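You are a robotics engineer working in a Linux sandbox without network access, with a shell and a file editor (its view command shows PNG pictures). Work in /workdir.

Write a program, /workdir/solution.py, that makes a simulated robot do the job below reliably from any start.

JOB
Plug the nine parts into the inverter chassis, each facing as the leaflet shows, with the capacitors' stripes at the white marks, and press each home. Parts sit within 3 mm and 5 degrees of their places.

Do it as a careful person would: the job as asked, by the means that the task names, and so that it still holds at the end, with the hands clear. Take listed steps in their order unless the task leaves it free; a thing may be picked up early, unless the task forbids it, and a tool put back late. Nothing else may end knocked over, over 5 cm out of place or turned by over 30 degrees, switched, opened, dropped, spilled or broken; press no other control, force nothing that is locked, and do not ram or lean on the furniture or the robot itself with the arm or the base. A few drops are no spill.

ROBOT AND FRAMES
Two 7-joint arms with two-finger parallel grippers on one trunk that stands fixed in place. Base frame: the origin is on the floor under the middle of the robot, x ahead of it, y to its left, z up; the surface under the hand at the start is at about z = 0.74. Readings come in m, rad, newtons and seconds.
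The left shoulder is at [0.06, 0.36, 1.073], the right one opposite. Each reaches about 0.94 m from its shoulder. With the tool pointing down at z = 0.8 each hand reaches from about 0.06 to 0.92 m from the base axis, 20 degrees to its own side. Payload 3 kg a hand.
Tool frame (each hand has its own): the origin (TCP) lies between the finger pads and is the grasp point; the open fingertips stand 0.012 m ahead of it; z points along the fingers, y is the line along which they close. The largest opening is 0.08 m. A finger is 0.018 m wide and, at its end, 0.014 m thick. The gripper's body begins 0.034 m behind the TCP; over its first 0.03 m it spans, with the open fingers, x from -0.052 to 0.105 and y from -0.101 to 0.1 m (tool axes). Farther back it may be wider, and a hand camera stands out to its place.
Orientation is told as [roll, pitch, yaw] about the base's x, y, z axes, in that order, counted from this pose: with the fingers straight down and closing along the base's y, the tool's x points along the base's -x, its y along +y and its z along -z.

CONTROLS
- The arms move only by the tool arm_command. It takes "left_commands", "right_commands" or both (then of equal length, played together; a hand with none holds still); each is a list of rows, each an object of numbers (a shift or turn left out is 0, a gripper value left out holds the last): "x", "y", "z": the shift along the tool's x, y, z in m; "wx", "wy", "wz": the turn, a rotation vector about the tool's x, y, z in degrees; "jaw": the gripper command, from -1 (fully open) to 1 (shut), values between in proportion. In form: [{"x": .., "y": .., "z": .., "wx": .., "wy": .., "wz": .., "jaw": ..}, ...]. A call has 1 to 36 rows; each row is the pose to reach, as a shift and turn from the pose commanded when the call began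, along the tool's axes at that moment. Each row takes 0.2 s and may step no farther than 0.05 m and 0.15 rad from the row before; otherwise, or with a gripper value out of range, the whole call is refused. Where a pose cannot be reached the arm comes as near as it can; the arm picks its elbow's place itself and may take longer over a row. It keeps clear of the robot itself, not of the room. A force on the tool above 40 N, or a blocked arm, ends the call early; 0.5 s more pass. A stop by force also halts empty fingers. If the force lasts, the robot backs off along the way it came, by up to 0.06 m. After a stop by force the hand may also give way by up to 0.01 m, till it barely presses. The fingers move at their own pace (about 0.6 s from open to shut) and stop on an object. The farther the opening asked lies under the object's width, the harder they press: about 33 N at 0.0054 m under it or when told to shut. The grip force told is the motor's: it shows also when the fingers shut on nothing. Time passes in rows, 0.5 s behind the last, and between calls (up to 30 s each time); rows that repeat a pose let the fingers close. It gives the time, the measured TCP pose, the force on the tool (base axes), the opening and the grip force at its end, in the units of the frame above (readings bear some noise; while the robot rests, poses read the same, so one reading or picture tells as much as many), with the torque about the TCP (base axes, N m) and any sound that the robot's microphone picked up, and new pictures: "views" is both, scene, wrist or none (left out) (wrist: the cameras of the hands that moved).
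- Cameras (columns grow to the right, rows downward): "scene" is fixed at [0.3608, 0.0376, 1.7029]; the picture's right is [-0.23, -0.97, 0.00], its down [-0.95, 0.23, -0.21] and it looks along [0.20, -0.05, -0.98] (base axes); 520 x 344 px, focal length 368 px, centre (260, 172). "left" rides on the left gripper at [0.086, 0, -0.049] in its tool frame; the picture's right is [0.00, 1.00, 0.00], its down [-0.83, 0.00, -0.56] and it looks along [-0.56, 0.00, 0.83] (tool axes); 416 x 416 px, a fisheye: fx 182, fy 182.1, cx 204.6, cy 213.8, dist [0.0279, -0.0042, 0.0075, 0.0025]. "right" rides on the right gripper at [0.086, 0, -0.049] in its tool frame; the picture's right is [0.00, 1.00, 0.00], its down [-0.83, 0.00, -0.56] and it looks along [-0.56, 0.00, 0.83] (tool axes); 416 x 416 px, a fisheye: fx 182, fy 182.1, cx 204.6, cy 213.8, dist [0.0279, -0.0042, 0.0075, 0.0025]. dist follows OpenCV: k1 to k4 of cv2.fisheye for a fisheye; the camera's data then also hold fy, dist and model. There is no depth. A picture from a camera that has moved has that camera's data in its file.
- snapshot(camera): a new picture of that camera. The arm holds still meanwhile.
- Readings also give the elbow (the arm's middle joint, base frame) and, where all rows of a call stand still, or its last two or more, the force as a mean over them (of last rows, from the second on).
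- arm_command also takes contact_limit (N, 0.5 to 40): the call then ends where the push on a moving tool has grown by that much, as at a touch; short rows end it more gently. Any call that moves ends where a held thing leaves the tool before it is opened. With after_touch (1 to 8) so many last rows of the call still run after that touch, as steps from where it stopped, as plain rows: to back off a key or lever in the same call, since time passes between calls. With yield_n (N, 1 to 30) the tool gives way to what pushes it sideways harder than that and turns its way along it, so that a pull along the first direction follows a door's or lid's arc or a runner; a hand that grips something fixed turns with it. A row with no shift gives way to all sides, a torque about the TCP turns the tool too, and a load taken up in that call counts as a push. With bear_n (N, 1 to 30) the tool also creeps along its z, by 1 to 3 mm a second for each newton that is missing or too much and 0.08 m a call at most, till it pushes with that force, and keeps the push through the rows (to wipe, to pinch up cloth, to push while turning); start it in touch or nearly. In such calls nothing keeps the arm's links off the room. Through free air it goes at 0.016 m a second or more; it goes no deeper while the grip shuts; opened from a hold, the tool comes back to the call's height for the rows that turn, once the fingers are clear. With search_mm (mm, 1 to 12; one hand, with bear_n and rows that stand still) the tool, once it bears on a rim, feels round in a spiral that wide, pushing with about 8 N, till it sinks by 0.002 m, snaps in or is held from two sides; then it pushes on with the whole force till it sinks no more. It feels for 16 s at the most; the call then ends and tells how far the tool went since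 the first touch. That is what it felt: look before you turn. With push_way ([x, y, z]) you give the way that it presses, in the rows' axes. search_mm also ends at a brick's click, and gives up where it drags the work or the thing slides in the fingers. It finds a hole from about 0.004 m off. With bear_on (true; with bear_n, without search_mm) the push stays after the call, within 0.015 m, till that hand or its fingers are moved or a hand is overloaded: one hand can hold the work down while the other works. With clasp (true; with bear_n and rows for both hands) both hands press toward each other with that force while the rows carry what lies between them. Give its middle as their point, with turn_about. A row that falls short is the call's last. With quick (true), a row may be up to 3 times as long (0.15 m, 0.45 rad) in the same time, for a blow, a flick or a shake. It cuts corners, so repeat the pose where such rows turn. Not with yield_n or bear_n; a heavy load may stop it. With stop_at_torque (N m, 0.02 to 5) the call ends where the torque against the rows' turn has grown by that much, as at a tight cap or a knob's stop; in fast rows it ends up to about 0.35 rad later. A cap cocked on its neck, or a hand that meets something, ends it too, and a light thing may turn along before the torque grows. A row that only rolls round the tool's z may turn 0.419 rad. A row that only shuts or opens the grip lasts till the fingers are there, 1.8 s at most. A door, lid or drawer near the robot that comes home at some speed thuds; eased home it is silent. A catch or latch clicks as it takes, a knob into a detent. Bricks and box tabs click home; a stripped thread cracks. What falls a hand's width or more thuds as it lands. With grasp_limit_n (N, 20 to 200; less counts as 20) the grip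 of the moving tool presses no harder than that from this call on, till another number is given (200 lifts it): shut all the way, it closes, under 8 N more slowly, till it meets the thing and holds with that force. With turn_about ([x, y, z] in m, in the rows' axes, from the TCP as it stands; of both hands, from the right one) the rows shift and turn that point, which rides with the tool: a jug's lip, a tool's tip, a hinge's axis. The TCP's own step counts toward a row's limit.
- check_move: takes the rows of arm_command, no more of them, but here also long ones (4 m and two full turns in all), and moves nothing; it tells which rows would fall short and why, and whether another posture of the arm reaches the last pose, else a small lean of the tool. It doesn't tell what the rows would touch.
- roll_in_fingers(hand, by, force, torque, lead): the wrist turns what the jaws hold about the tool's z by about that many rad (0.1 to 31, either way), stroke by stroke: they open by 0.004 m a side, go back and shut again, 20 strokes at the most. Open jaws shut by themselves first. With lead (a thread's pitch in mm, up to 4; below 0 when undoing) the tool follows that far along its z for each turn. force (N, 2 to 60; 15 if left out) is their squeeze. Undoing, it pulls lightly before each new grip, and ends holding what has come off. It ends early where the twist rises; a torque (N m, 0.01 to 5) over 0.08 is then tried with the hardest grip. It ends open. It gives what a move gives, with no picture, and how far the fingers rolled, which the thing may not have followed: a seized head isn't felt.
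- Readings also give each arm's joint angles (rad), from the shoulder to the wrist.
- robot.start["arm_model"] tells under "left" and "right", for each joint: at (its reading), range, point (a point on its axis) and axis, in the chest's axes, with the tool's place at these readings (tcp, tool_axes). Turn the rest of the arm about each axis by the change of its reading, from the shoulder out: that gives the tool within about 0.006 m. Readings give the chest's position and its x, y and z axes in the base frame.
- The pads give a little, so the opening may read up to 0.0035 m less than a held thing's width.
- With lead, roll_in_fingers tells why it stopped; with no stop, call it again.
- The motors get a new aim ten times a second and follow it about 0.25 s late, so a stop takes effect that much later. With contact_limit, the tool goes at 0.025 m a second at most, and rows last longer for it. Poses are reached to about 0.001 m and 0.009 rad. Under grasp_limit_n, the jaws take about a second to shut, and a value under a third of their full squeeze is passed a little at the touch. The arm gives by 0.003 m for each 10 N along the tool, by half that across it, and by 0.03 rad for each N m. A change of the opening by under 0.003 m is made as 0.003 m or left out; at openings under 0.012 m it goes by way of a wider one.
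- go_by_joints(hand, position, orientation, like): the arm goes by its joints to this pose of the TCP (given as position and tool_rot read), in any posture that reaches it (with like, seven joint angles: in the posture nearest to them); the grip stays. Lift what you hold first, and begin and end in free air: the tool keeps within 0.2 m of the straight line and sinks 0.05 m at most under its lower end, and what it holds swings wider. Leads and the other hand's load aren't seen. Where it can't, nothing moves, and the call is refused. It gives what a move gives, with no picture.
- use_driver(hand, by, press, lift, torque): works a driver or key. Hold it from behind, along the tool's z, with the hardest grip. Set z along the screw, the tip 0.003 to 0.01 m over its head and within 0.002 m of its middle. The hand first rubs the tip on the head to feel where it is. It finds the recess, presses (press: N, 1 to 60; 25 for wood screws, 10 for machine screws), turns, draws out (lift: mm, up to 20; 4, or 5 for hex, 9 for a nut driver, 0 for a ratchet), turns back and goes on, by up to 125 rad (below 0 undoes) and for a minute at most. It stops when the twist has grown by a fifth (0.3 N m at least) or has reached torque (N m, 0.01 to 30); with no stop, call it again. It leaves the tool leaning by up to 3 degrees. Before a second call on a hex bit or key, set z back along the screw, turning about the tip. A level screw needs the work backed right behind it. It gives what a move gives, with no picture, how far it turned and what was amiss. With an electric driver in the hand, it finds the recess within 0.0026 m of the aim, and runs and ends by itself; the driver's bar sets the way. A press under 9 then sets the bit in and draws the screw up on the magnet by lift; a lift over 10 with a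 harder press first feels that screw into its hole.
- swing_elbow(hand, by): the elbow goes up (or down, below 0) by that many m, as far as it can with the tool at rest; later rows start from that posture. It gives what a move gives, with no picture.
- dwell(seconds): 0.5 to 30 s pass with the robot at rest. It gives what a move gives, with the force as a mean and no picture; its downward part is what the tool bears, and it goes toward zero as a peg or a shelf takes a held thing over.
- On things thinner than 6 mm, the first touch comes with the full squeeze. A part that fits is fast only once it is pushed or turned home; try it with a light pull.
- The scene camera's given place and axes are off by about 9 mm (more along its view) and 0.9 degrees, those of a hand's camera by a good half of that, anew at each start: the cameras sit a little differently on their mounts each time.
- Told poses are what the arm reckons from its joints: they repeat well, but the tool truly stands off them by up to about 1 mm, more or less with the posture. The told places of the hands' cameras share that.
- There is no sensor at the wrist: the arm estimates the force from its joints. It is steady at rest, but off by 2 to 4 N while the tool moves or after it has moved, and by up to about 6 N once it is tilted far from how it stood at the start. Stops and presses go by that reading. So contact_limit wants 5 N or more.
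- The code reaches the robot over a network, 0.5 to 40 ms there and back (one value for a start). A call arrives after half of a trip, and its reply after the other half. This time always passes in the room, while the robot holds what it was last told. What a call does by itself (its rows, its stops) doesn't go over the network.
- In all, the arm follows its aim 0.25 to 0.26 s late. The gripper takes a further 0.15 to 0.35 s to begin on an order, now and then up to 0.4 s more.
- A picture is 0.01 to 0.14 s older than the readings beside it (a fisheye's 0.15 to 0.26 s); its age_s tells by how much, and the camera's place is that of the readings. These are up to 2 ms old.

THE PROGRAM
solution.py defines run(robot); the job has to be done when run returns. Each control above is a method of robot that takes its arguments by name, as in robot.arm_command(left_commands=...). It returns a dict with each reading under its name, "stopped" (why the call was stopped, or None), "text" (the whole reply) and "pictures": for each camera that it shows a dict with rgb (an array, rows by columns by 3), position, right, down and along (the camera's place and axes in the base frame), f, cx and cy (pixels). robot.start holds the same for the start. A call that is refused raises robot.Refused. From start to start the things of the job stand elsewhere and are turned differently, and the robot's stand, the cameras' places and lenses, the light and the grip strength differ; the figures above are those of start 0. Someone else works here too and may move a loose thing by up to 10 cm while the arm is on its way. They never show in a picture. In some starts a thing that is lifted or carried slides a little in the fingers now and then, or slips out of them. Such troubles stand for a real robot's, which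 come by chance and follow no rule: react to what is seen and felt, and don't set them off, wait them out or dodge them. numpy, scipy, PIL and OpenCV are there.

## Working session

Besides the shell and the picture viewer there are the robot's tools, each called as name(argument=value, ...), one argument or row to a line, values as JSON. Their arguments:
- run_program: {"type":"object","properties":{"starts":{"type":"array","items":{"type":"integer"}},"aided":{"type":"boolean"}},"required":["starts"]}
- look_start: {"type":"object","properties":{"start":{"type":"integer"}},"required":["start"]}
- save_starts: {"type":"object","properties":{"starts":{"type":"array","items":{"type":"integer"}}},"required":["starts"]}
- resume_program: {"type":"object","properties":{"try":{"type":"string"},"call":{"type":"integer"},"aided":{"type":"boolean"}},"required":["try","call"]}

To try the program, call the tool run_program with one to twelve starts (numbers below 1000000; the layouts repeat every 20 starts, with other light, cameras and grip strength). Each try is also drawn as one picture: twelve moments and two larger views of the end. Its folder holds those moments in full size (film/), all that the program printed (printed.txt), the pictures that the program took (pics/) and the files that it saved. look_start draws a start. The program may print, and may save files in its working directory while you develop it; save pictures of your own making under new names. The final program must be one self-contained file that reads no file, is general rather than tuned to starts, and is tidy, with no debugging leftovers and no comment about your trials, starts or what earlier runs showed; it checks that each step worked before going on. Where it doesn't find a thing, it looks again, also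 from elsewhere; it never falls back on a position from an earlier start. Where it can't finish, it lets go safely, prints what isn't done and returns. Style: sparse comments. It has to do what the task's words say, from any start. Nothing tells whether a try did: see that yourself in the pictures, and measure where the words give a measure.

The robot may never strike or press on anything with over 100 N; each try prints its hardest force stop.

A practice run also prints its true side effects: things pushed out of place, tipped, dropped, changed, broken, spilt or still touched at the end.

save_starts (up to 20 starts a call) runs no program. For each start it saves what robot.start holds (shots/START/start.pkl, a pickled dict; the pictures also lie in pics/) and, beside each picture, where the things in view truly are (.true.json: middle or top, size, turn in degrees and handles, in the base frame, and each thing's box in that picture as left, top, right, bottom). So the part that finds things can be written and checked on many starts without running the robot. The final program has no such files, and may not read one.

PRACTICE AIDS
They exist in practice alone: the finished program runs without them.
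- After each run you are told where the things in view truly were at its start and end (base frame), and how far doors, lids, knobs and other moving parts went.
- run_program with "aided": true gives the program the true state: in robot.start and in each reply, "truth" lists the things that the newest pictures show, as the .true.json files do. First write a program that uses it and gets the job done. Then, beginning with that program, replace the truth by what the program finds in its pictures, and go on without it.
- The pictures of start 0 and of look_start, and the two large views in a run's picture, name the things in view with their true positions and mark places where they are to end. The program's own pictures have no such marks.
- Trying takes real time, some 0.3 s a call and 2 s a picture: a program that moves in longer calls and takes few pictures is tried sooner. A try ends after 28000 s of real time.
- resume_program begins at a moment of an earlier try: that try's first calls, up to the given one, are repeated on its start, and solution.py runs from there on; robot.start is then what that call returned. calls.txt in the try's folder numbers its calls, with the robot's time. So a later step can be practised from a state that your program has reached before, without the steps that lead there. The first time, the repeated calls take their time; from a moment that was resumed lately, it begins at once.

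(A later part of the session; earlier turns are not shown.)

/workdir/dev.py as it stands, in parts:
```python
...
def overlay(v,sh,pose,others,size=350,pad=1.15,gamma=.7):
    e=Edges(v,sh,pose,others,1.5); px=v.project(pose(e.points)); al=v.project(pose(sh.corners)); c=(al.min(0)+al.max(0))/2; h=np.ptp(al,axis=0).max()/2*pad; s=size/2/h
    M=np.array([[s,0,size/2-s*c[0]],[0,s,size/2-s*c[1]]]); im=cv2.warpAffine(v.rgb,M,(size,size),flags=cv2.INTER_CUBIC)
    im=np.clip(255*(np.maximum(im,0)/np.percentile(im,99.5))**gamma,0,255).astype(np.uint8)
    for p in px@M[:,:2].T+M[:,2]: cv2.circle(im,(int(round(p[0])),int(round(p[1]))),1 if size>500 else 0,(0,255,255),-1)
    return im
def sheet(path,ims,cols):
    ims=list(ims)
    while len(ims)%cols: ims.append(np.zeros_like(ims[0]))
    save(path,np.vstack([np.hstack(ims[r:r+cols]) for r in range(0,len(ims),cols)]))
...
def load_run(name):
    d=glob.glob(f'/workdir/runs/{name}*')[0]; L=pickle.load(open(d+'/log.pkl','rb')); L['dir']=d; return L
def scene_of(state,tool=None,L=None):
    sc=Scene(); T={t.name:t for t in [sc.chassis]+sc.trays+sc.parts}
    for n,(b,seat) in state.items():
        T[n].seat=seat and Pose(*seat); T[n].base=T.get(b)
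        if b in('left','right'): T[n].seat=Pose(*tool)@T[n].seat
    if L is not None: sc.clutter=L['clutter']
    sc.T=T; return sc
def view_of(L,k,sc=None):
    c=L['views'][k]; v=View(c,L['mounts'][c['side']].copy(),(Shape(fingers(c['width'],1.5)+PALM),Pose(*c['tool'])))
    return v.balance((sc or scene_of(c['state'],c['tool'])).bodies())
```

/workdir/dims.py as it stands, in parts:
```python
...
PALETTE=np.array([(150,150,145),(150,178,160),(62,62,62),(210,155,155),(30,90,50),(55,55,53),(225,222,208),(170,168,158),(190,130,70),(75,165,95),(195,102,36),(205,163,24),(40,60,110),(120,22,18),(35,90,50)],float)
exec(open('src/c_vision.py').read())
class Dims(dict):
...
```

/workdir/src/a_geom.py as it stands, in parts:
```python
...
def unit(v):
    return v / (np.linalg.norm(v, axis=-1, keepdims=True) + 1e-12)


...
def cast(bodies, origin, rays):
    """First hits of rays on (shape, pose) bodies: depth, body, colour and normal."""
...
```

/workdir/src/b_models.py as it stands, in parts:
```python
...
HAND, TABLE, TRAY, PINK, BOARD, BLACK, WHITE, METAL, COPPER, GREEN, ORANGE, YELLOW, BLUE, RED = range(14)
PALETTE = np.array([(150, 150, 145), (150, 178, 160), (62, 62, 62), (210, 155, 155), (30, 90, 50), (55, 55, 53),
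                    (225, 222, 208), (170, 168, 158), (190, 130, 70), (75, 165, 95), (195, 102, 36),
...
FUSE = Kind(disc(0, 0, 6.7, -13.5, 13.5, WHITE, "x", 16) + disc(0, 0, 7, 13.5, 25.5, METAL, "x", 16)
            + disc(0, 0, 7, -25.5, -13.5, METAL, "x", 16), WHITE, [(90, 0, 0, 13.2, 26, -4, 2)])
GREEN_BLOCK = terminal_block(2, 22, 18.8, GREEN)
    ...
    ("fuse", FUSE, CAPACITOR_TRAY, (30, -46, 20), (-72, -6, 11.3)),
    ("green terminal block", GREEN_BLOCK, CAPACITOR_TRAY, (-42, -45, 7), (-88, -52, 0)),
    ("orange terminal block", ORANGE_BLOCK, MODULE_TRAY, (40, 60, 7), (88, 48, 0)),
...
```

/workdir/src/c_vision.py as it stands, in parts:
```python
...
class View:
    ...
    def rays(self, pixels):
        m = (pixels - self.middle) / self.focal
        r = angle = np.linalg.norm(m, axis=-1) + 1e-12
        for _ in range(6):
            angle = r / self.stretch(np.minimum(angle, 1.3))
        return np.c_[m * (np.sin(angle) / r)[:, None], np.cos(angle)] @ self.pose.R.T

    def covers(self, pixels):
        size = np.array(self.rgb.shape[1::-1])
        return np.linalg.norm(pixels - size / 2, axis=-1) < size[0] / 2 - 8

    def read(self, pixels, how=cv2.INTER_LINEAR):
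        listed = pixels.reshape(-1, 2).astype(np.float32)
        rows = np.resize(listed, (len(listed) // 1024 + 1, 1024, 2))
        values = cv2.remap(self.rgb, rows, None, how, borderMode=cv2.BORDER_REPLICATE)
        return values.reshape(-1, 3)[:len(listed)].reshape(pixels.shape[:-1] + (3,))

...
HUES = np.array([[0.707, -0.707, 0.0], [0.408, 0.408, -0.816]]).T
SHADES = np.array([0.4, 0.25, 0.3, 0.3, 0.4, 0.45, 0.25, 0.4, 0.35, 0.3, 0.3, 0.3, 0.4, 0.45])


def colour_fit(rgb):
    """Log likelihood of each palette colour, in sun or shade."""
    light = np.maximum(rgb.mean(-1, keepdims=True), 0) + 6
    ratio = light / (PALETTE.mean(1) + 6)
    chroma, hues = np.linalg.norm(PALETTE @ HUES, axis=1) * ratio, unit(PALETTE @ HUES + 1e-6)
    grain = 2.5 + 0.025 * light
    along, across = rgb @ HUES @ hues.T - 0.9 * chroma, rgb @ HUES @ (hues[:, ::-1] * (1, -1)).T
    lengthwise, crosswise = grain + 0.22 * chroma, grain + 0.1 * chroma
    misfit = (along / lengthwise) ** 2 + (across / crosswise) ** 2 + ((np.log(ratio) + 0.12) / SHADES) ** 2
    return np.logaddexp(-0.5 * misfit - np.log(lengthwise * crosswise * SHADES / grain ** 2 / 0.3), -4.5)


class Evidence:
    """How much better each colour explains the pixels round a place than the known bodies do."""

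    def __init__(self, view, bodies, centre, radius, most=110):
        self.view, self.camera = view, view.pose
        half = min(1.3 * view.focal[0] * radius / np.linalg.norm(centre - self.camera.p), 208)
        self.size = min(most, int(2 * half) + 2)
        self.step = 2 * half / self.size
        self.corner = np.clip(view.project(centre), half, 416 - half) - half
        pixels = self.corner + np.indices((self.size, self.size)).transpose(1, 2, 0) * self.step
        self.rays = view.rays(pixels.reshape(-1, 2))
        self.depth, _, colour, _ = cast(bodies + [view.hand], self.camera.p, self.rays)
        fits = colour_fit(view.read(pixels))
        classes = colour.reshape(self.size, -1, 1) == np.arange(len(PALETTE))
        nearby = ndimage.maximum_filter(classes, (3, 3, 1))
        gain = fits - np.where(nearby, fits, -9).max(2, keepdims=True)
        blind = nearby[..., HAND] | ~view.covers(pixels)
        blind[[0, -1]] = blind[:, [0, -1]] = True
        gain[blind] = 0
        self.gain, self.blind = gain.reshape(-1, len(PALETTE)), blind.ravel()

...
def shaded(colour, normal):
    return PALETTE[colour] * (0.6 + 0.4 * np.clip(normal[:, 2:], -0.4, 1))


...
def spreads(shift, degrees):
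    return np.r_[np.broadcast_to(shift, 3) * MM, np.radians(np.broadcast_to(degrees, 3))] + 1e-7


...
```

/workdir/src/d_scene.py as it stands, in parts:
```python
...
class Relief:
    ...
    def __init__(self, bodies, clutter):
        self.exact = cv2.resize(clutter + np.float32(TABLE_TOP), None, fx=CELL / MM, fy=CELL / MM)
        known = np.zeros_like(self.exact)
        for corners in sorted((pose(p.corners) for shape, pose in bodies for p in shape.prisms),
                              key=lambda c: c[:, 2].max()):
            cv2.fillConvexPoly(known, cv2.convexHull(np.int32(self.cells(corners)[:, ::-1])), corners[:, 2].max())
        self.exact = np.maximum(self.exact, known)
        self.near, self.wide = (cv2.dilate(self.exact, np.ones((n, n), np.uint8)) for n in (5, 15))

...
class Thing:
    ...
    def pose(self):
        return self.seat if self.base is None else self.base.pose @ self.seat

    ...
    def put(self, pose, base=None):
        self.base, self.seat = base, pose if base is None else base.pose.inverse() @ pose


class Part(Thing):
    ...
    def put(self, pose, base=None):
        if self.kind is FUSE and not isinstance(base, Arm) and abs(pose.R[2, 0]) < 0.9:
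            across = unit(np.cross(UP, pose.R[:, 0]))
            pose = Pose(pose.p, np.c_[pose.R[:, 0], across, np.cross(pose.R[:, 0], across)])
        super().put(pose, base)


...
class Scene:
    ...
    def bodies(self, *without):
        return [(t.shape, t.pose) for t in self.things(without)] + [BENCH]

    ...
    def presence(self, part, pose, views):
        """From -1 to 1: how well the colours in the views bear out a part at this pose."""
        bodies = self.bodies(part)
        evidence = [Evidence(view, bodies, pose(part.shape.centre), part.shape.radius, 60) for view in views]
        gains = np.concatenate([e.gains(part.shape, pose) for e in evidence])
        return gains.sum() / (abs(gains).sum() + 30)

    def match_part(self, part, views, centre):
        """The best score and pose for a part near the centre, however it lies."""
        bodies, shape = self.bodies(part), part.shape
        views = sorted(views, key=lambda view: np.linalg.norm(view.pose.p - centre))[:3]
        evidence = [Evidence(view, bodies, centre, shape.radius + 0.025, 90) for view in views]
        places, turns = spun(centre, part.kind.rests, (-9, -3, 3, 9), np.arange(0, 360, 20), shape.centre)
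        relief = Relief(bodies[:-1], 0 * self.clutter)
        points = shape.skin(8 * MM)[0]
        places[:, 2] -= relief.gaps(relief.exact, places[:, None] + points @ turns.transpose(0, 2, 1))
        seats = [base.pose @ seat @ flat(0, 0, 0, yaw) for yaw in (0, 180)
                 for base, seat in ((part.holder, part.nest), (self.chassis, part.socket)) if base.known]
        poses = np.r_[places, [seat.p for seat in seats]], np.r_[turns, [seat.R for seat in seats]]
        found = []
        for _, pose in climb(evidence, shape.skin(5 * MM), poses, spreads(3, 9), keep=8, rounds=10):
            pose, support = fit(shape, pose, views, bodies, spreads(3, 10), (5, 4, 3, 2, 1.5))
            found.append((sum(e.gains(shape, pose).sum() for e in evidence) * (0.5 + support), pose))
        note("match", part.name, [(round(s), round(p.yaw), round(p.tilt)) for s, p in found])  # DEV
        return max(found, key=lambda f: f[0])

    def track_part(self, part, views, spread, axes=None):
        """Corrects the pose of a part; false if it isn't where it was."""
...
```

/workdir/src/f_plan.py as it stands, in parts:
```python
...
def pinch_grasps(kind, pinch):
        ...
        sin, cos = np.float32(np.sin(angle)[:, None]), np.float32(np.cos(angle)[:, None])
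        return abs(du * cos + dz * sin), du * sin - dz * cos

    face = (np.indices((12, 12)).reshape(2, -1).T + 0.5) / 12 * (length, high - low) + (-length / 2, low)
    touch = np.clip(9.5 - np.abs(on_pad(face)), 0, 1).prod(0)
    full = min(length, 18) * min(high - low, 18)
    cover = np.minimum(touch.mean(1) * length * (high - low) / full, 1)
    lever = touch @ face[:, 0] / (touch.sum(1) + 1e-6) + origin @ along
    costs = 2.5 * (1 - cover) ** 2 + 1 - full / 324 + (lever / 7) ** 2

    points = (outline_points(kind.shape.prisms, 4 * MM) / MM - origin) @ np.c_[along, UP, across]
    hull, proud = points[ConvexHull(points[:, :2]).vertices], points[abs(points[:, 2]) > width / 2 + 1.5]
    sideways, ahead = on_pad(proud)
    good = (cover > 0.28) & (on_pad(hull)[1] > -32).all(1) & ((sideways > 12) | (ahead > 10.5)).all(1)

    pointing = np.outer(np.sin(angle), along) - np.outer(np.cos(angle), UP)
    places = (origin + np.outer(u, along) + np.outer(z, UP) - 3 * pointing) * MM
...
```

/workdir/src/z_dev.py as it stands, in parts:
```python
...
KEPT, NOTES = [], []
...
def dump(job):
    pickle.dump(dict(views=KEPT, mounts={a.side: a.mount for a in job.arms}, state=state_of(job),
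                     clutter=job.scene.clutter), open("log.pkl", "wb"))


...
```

View /workdir/v/a.png

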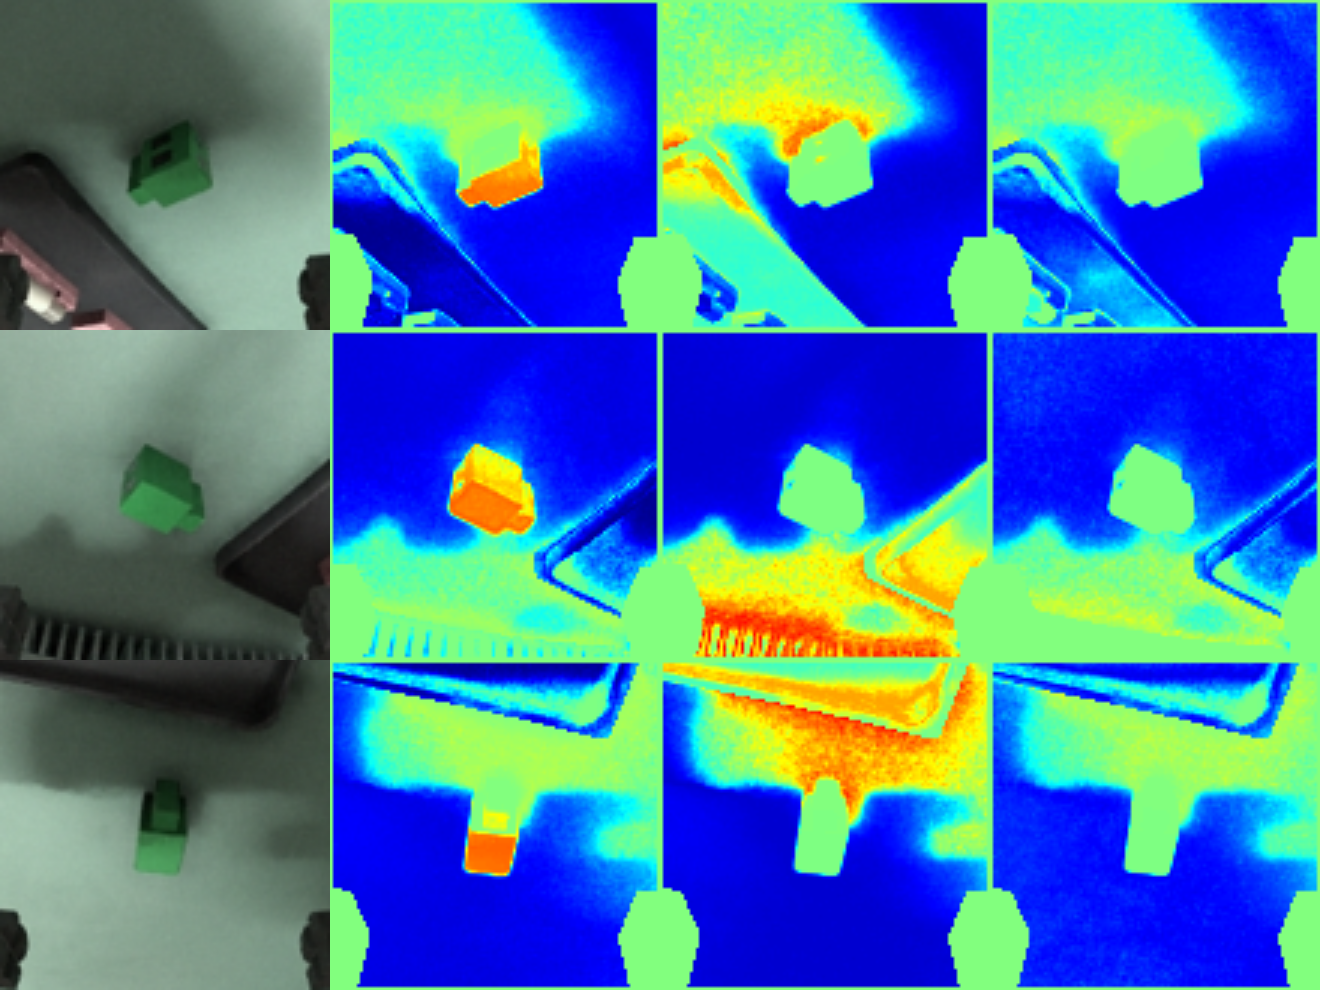

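View /workdir/v/b.png

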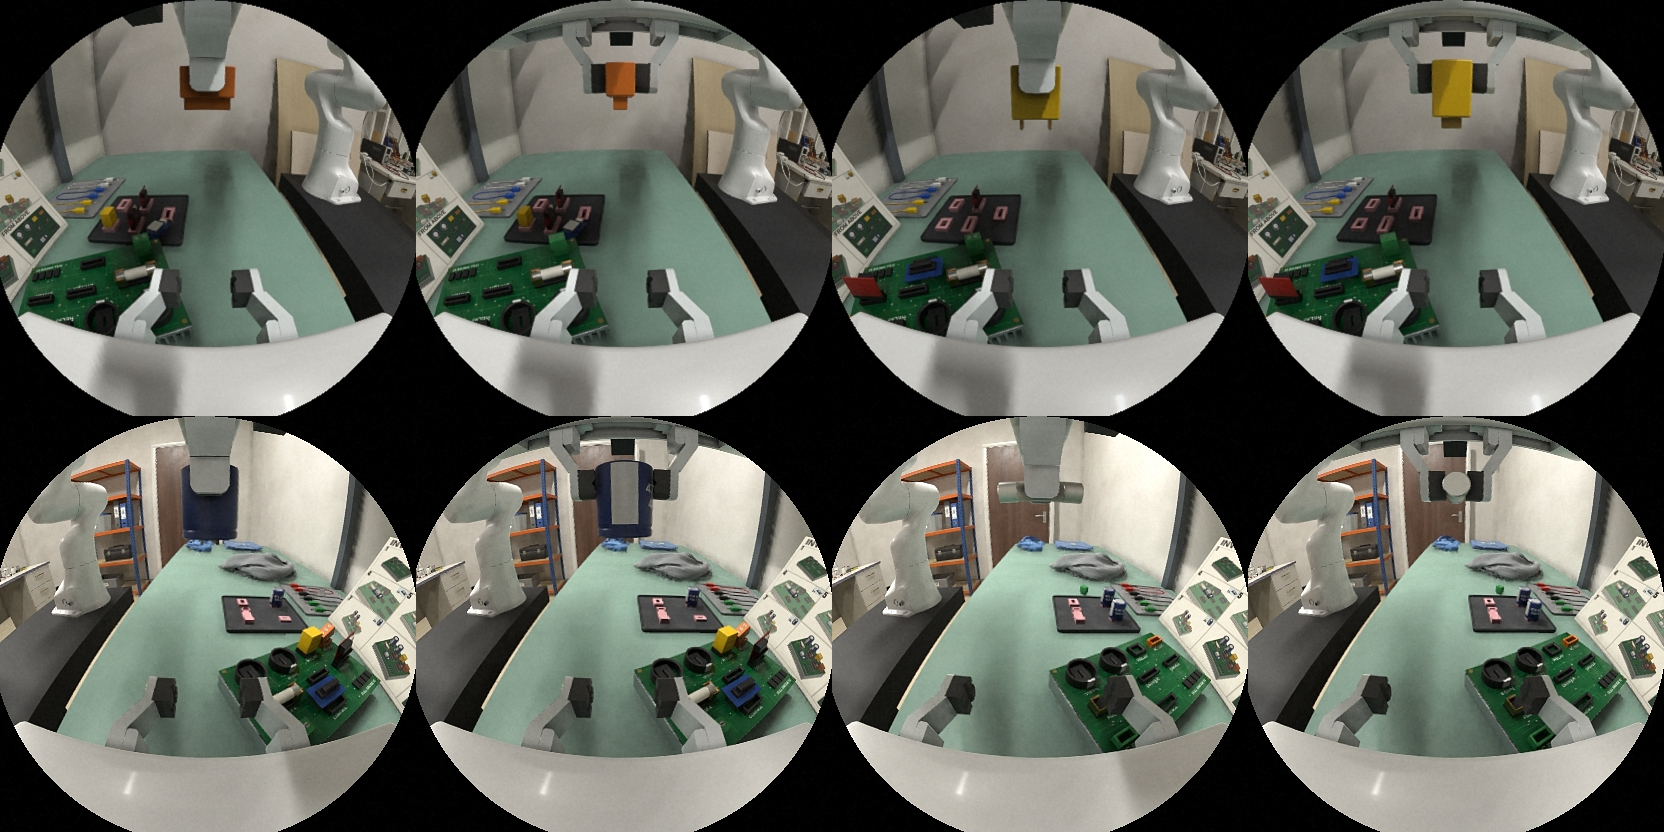

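```bash
cd /workdir; cat > stats.py <<'E'
exec(open('/workdir/dev.py').read())
names='HAND TABLE TRAY PINK BOARD BLACK WHITE METAL COPPER GREEN ORANGE YELLOW BLUE RED'.split()
S={k:[] for k in range(14)}
def gather(v,bodies):
    px=np.indices((208,208)).transpose(1,2,0)*2.; r=v.rays(px.reshape(-1,2)); d,w,c,n=cast(bodies+[v.hand],v.pose.p,r); c=c.reshape(208,208); P=(v.pose.p+r*d[:,None]).reshape(208,208,3)
    ok=(ndimage.minimum_filter(c,3)==ndimage.maximum_filter(c,3))&v.covers(px)&(P[...,0]<.72)&(P[...,0]>.3)&(abs(P[...,1])<.5)&(d.reshape(208,208)<.25)&~((c==METAL)&(w.reshape(208,208)==0))
    rgb=v.read(px)
    for k in S: x=rgb[ok&(c==k)]; S[k].append(x[::max(1,len(x)//1500)])
for a in sys.argv[1:]:
    L=load_run(a); first=next((c['state'] for c in L['views'] if all(s[1] is not None for s in c['state'].values())),L['state'])
    for k,c in enumerate(L['views']):
        if k<2: continue
        done=all(s[1] is not None for s in c['state'].values())
        if done and k%3: continue
        sc=scene_of(c['state'] if done else first,c['tool']); gather(view_of(L,k,sc),sc.bodies())
S={k:np.concatenate(x) for k,x in S.items()}; pickle.dump(S,open('stats.pkl','wb'))
np.set_printoptions(suppress=True,precision=2,linewidth=160)
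for k,x in S.items():
    if not len(x): continue
    l=x.mean(1)+6; ch=x@HUES/l[:,None]; m=np.median(ch,0); u=unit(m); q=(2,10,50,90,98)
    print('%-7s%6d'%(names[k],len(x)),np.median(x,0).round(),'L',np.percentile(l,q).round(),'ch',m,'along',np.percentile(ch@u,q),'across',np.percentile(ch@(u[::-1]*(1,-1)),q))
import matplotlib; matplotlib.use('Agg')
E
sed -i '$d' stats.py; python3 stats.py 009; python3 -c "import matplotlib; print(matplotlib.__version__)"
```

```text
HAND    36287 [132. 137. 124.] L [ 35.  55. 137. 186. 228.] ch [-0.02  0.06] along [0.01 0.04 0.06 0.08 0.14] across [-0.11 -0.06 -0.    0.04  0.1 ]
TABLE   35536 [135. 161. 144.] L [ 52.  74. 152. 184. 199.] ch [-0.12  0.02] along [0.09 0.1  0.12 0.14 0.15] across [-0.02 -0.01  0.    0.03  0.06]
TRAY    29735 [57. 57. 57.] L [ 24.  33.  63.  95. 104.] ch [-0.  0.] along [-0.02 -0.01  0.01  0.03  0.06] across [-0.05 -0.02 -0.    0.04  0.08]
PINK     3340 [130.  92.  93.] L [ 33.  47. 111. 204. 218.] ch [0.23 0.13] along [0.19 0.21 0.27 0.34 0.44] across [-0.05 -0.03 -0.    0.01  0.02]
BOARD   27081 [38. 89. 52.] L [ 30.  42.  66. 117. 224.] ch [-0.49  0.13] along [0.04 0.16 0.51 0.76 0.92] across [-0.11 -0.07  0.01  0.06  0.13]
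BLACK   11201 [37. 37. 34.] L [  8.  13.  42.  83. 104.] ch [0.   0.04] along [-0.01  0.01  0.04  0.11  0.18] across [-0.27 -0.12  0.    0.04  0.12]
WHITE     976 [180. 176. 166.] L [ 61. 112. 180. 245. 282.] ch [0.01 0.08] along [0.02 0.03 0.08 0.12 0.14] across [-0.07 -0.01  0.    0.02  0.04]
METAL    1972 [186. 186. 174.] L [ 70. 101. 187. 281. 291.] ch [0.01 0.05] along [-0.14  0.03  0.05  0.09  0.15] across [-0.03 -0.02 -0.    0.02  0.11]
COPPER    362 [37. 40. 13.] L [ 10.  15.  36.  97. 151.] ch [0.14 0.54] along [0.25 0.35 0.51 0.81 0.93] across [-0.79 -0.53  0.04  0.28  0.43]
GREEN    1559 [ 45. 104.  56.] L [ 22.  33.  73. 149. 165.] ch [-0.55  0.19] along [0.35 0.4  0.58 0.79 1.08] across [-0.04 -0.03  0.    0.02  0.05]
ORANGE    910 [112.  57.  17.] L [ 25.  36.  69. 138. 175.] ch [0.57 0.79] along [0.66 0.76 0.97 1.28 1.41] across [-0.1  -0.05 -0.    0.06  0.3 ]
YELLOW   1446 [135. 104.  20.] L [ 54.  64.  94. 109. 138.] ch [0.24 0.89] along [0.63 0.81 0.92 1.02 1.07] across [-0.03 -0.02  0.    0.02  0.06]
BLUE     2047 [41. 50. 75.] L [ 24.  32.  62. 110. 165.] ch [-0.1  -0.45] along [0.03 0.1  0.47 0.67 0.8 ] across [-0.04 -0.02  0.    0.05  0.08]
RED       610 [59. 12. 10.] L [25. 28. 33. 48. 63.] ch [0.98 0.62] along [0.6  0.81 1.16 1.42 1.61] across [-0.05 -0.03 -0.    0.03  0.07]Traceback (most recent call last):
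  File "<string>", line 1, in <module>
    import matplotlib; print(matplotlib.__version__)
    ^^^^^^^^^^^^^^^^^
ModuleNotFoundError: No module named 'matplotlib'
```

```bash
cd /workdir; python3 - <<'E'
s=open('src/b_models.py').read()
a=s.index("PALETTE = "); b=s.index("TABLE_TOP")
s=s[:a]+'''# Each colour in full light, then the range of its saturation and of its brightness in shade and glare.
PALETTE, SATURATIONS, LIGHTS = np.split(np.array([
    (150, 150, 145, 0.02, 0.10, 50, 230), (150, 178, 160, 0.10, 0.145, 55, 205), (62, 62, 62, -0.02, 0.02, 26, 105),
    (210, 155, 155, 0.20, 0.35, 42, 220), (30, 90, 50, 0.12, 0.85, 32, 170), (55, 55, 53, 0.00, 0.08, 8, 90),
    (225, 222, 208, 0.02, 0.12, 85, 290), (170, 168, 158, -0.04, 0.12, 70, 290), (190, 130, 70, 0.30, 0.85, 15, 170),
    (75, 165, 95, 0.38, 0.90, 28, 170), (195, 102, 36, 0.70, 1.35, 30, 180), (205, 163, 24, 0.70, 1.10, 45, 180),
    (40, 60, 110, 0.20, 0.75, 25, 130), (120, 22, 18, 0.70, 1.55, 20, 90)]), [3, 5], axis=1)
'''+s[b:]
s=s.replace("[(90, 0, 0, 13.2, 26, -4, 2)]","[(90, 0, 0, 13.2, 26, -4.5, 0.5)]")
open('src/b_models.py','w').write(s)
s=open('src/c_vision.py').read()
a=s.index("SHADES = "); b=s.index("class Evidence")
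s=s[:a]+'''

def colour_fit(rgb):
    """Log likelihood of each palette colour, in sun or shade."""
    def beyond(value, low, high):
        return value - np.clip(value, low, high)

    light = np.maximum(rgb.mean(-1, keepdims=True), 0) + 6
    chroma, hues = np.linalg.norm(PALETTE @ HUES, axis=1), unit(PALETTE @ HUES + 1e-6)
    along, across = rgb @ HUES @ hues.T / light, rgb @ HUES @ (hues[:, ::-1] * (1, -1)).T / light
    grain = 0.012 + 0.04 * SATURATIONS[:, 1] + 1.3 / light
    misfit = ((beyond(along, *SATURATIONS.T) / grain) ** 2 + (across / grain) ** 2
              + (beyond(np.log(light), *np.log(LIGHTS.T)) / 0.2) ** 2
              + (beyond(along * light, -99, 1.2 * chroma + 12) / 8) ** 2)
    volume = (np.ptp(SATURATIONS, axis=1) + 2.5 * grain) * 2.5 * grain * (np.ptp(np.log(LIGHTS), axis=1) + 0.5)
    return np.log(np.exp(-0.5 * misfit) / volume + 0.25)


'''+s[b:]
s=s.replace("gain = fits - np.where(nearby, fits, -9).max(2, keepdims=True)","gain = np.clip(fits - np.where(nearby, fits, -9).max(2, keepdims=True), -3, 3)")
s=s.replace("(0.6 + 0.4 * np.clip(normal[:, 2:], -0.4, 1))","(0.55 + 0.45 * np.clip(normal[:, 2:], -0.4, 1))")
open('src/c_vision.py','w').write(s)
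s=open('src/d_scene.py').read()
s=s.replace("spreads(3, 9), keep=8, rounds=10):","spreads(3, 9), keep=20, rounds=9)[:8]:")
open('src/d_scene.py','w').write(s)
s=open('src/f_plan.py').read()
s=s.replace("+ (lever / 7) ** 2","+ (lever / 7) ** 2 + (u / 20) ** 2")
open('src/f_plan.py','w').write(s)
E
cat > /tmp/t.py <<'E'
exec(open('/workdir/dev.py').read())
L=load_run('009'); sc=scene_of(L['state'],L=L); ims=[]
p=sc.T['green terminal block']; vs=[view_of(L,k,sc) for k in(18,19,20)]
t=time.time(); p.put(sc.match_part(p,vs,p.centre)[1]); print(NOTES[-1],p.centre,time.time()-t); sc.track_part(p,vs,spreads(1,3)); print(NOTES[-1])
for v in vs:
    e=Evidence(v,sc.bodies(p),p.centre,.045); n=e.size
    ims.append(overlay(v,p.shape,p.pose,sc.bodies(p),330))
    for c in(GREEN,BLACK,METAL): ims.append(cv2.resize(cv2.applyColorMap(np.uint8(np.clip(e.gain[:,c].reshape(n,n).T*40+128,0,255)),cv2.COLORMAP_JET)[:,:,::-1],(330,330)))
sheet('v/a.png',ims,4)
for p in sc.parts: print(p.name,sc.presence(p,p.pose,[view_of(L,k,sc) for k in range(12,18)]))
E
python3 /tmp/t.py
```

```text
   1.4 v-1 match green terminal block [(8442, 109, 90), (7733, -75, 90), (5027, -177, 175), (4865, 7, 173), (5421, 10, 170), (5023, -164, 161), (5259, -3, 170), (5250, -164, 110)] [0.49770313 0.31361072 0.7527152 ] 0.6732335090637207
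   1.5 v-1 track green terminal block 0.63 0.89 [-0.0 0.0 0.0 | 0.02 -0.00 0.02]
fuse 0.7026244825984296
green terminal block 0.8067173650373327
orange terminal block 0.9494995951243087
control module 0.9112420730030878
first driver card 0.3312125221685843
second driver card 0.4008529803659884
relay 0.987252789966544
first capacitor 0.7679647355695225
second capacitor 0.8685329488385037
```

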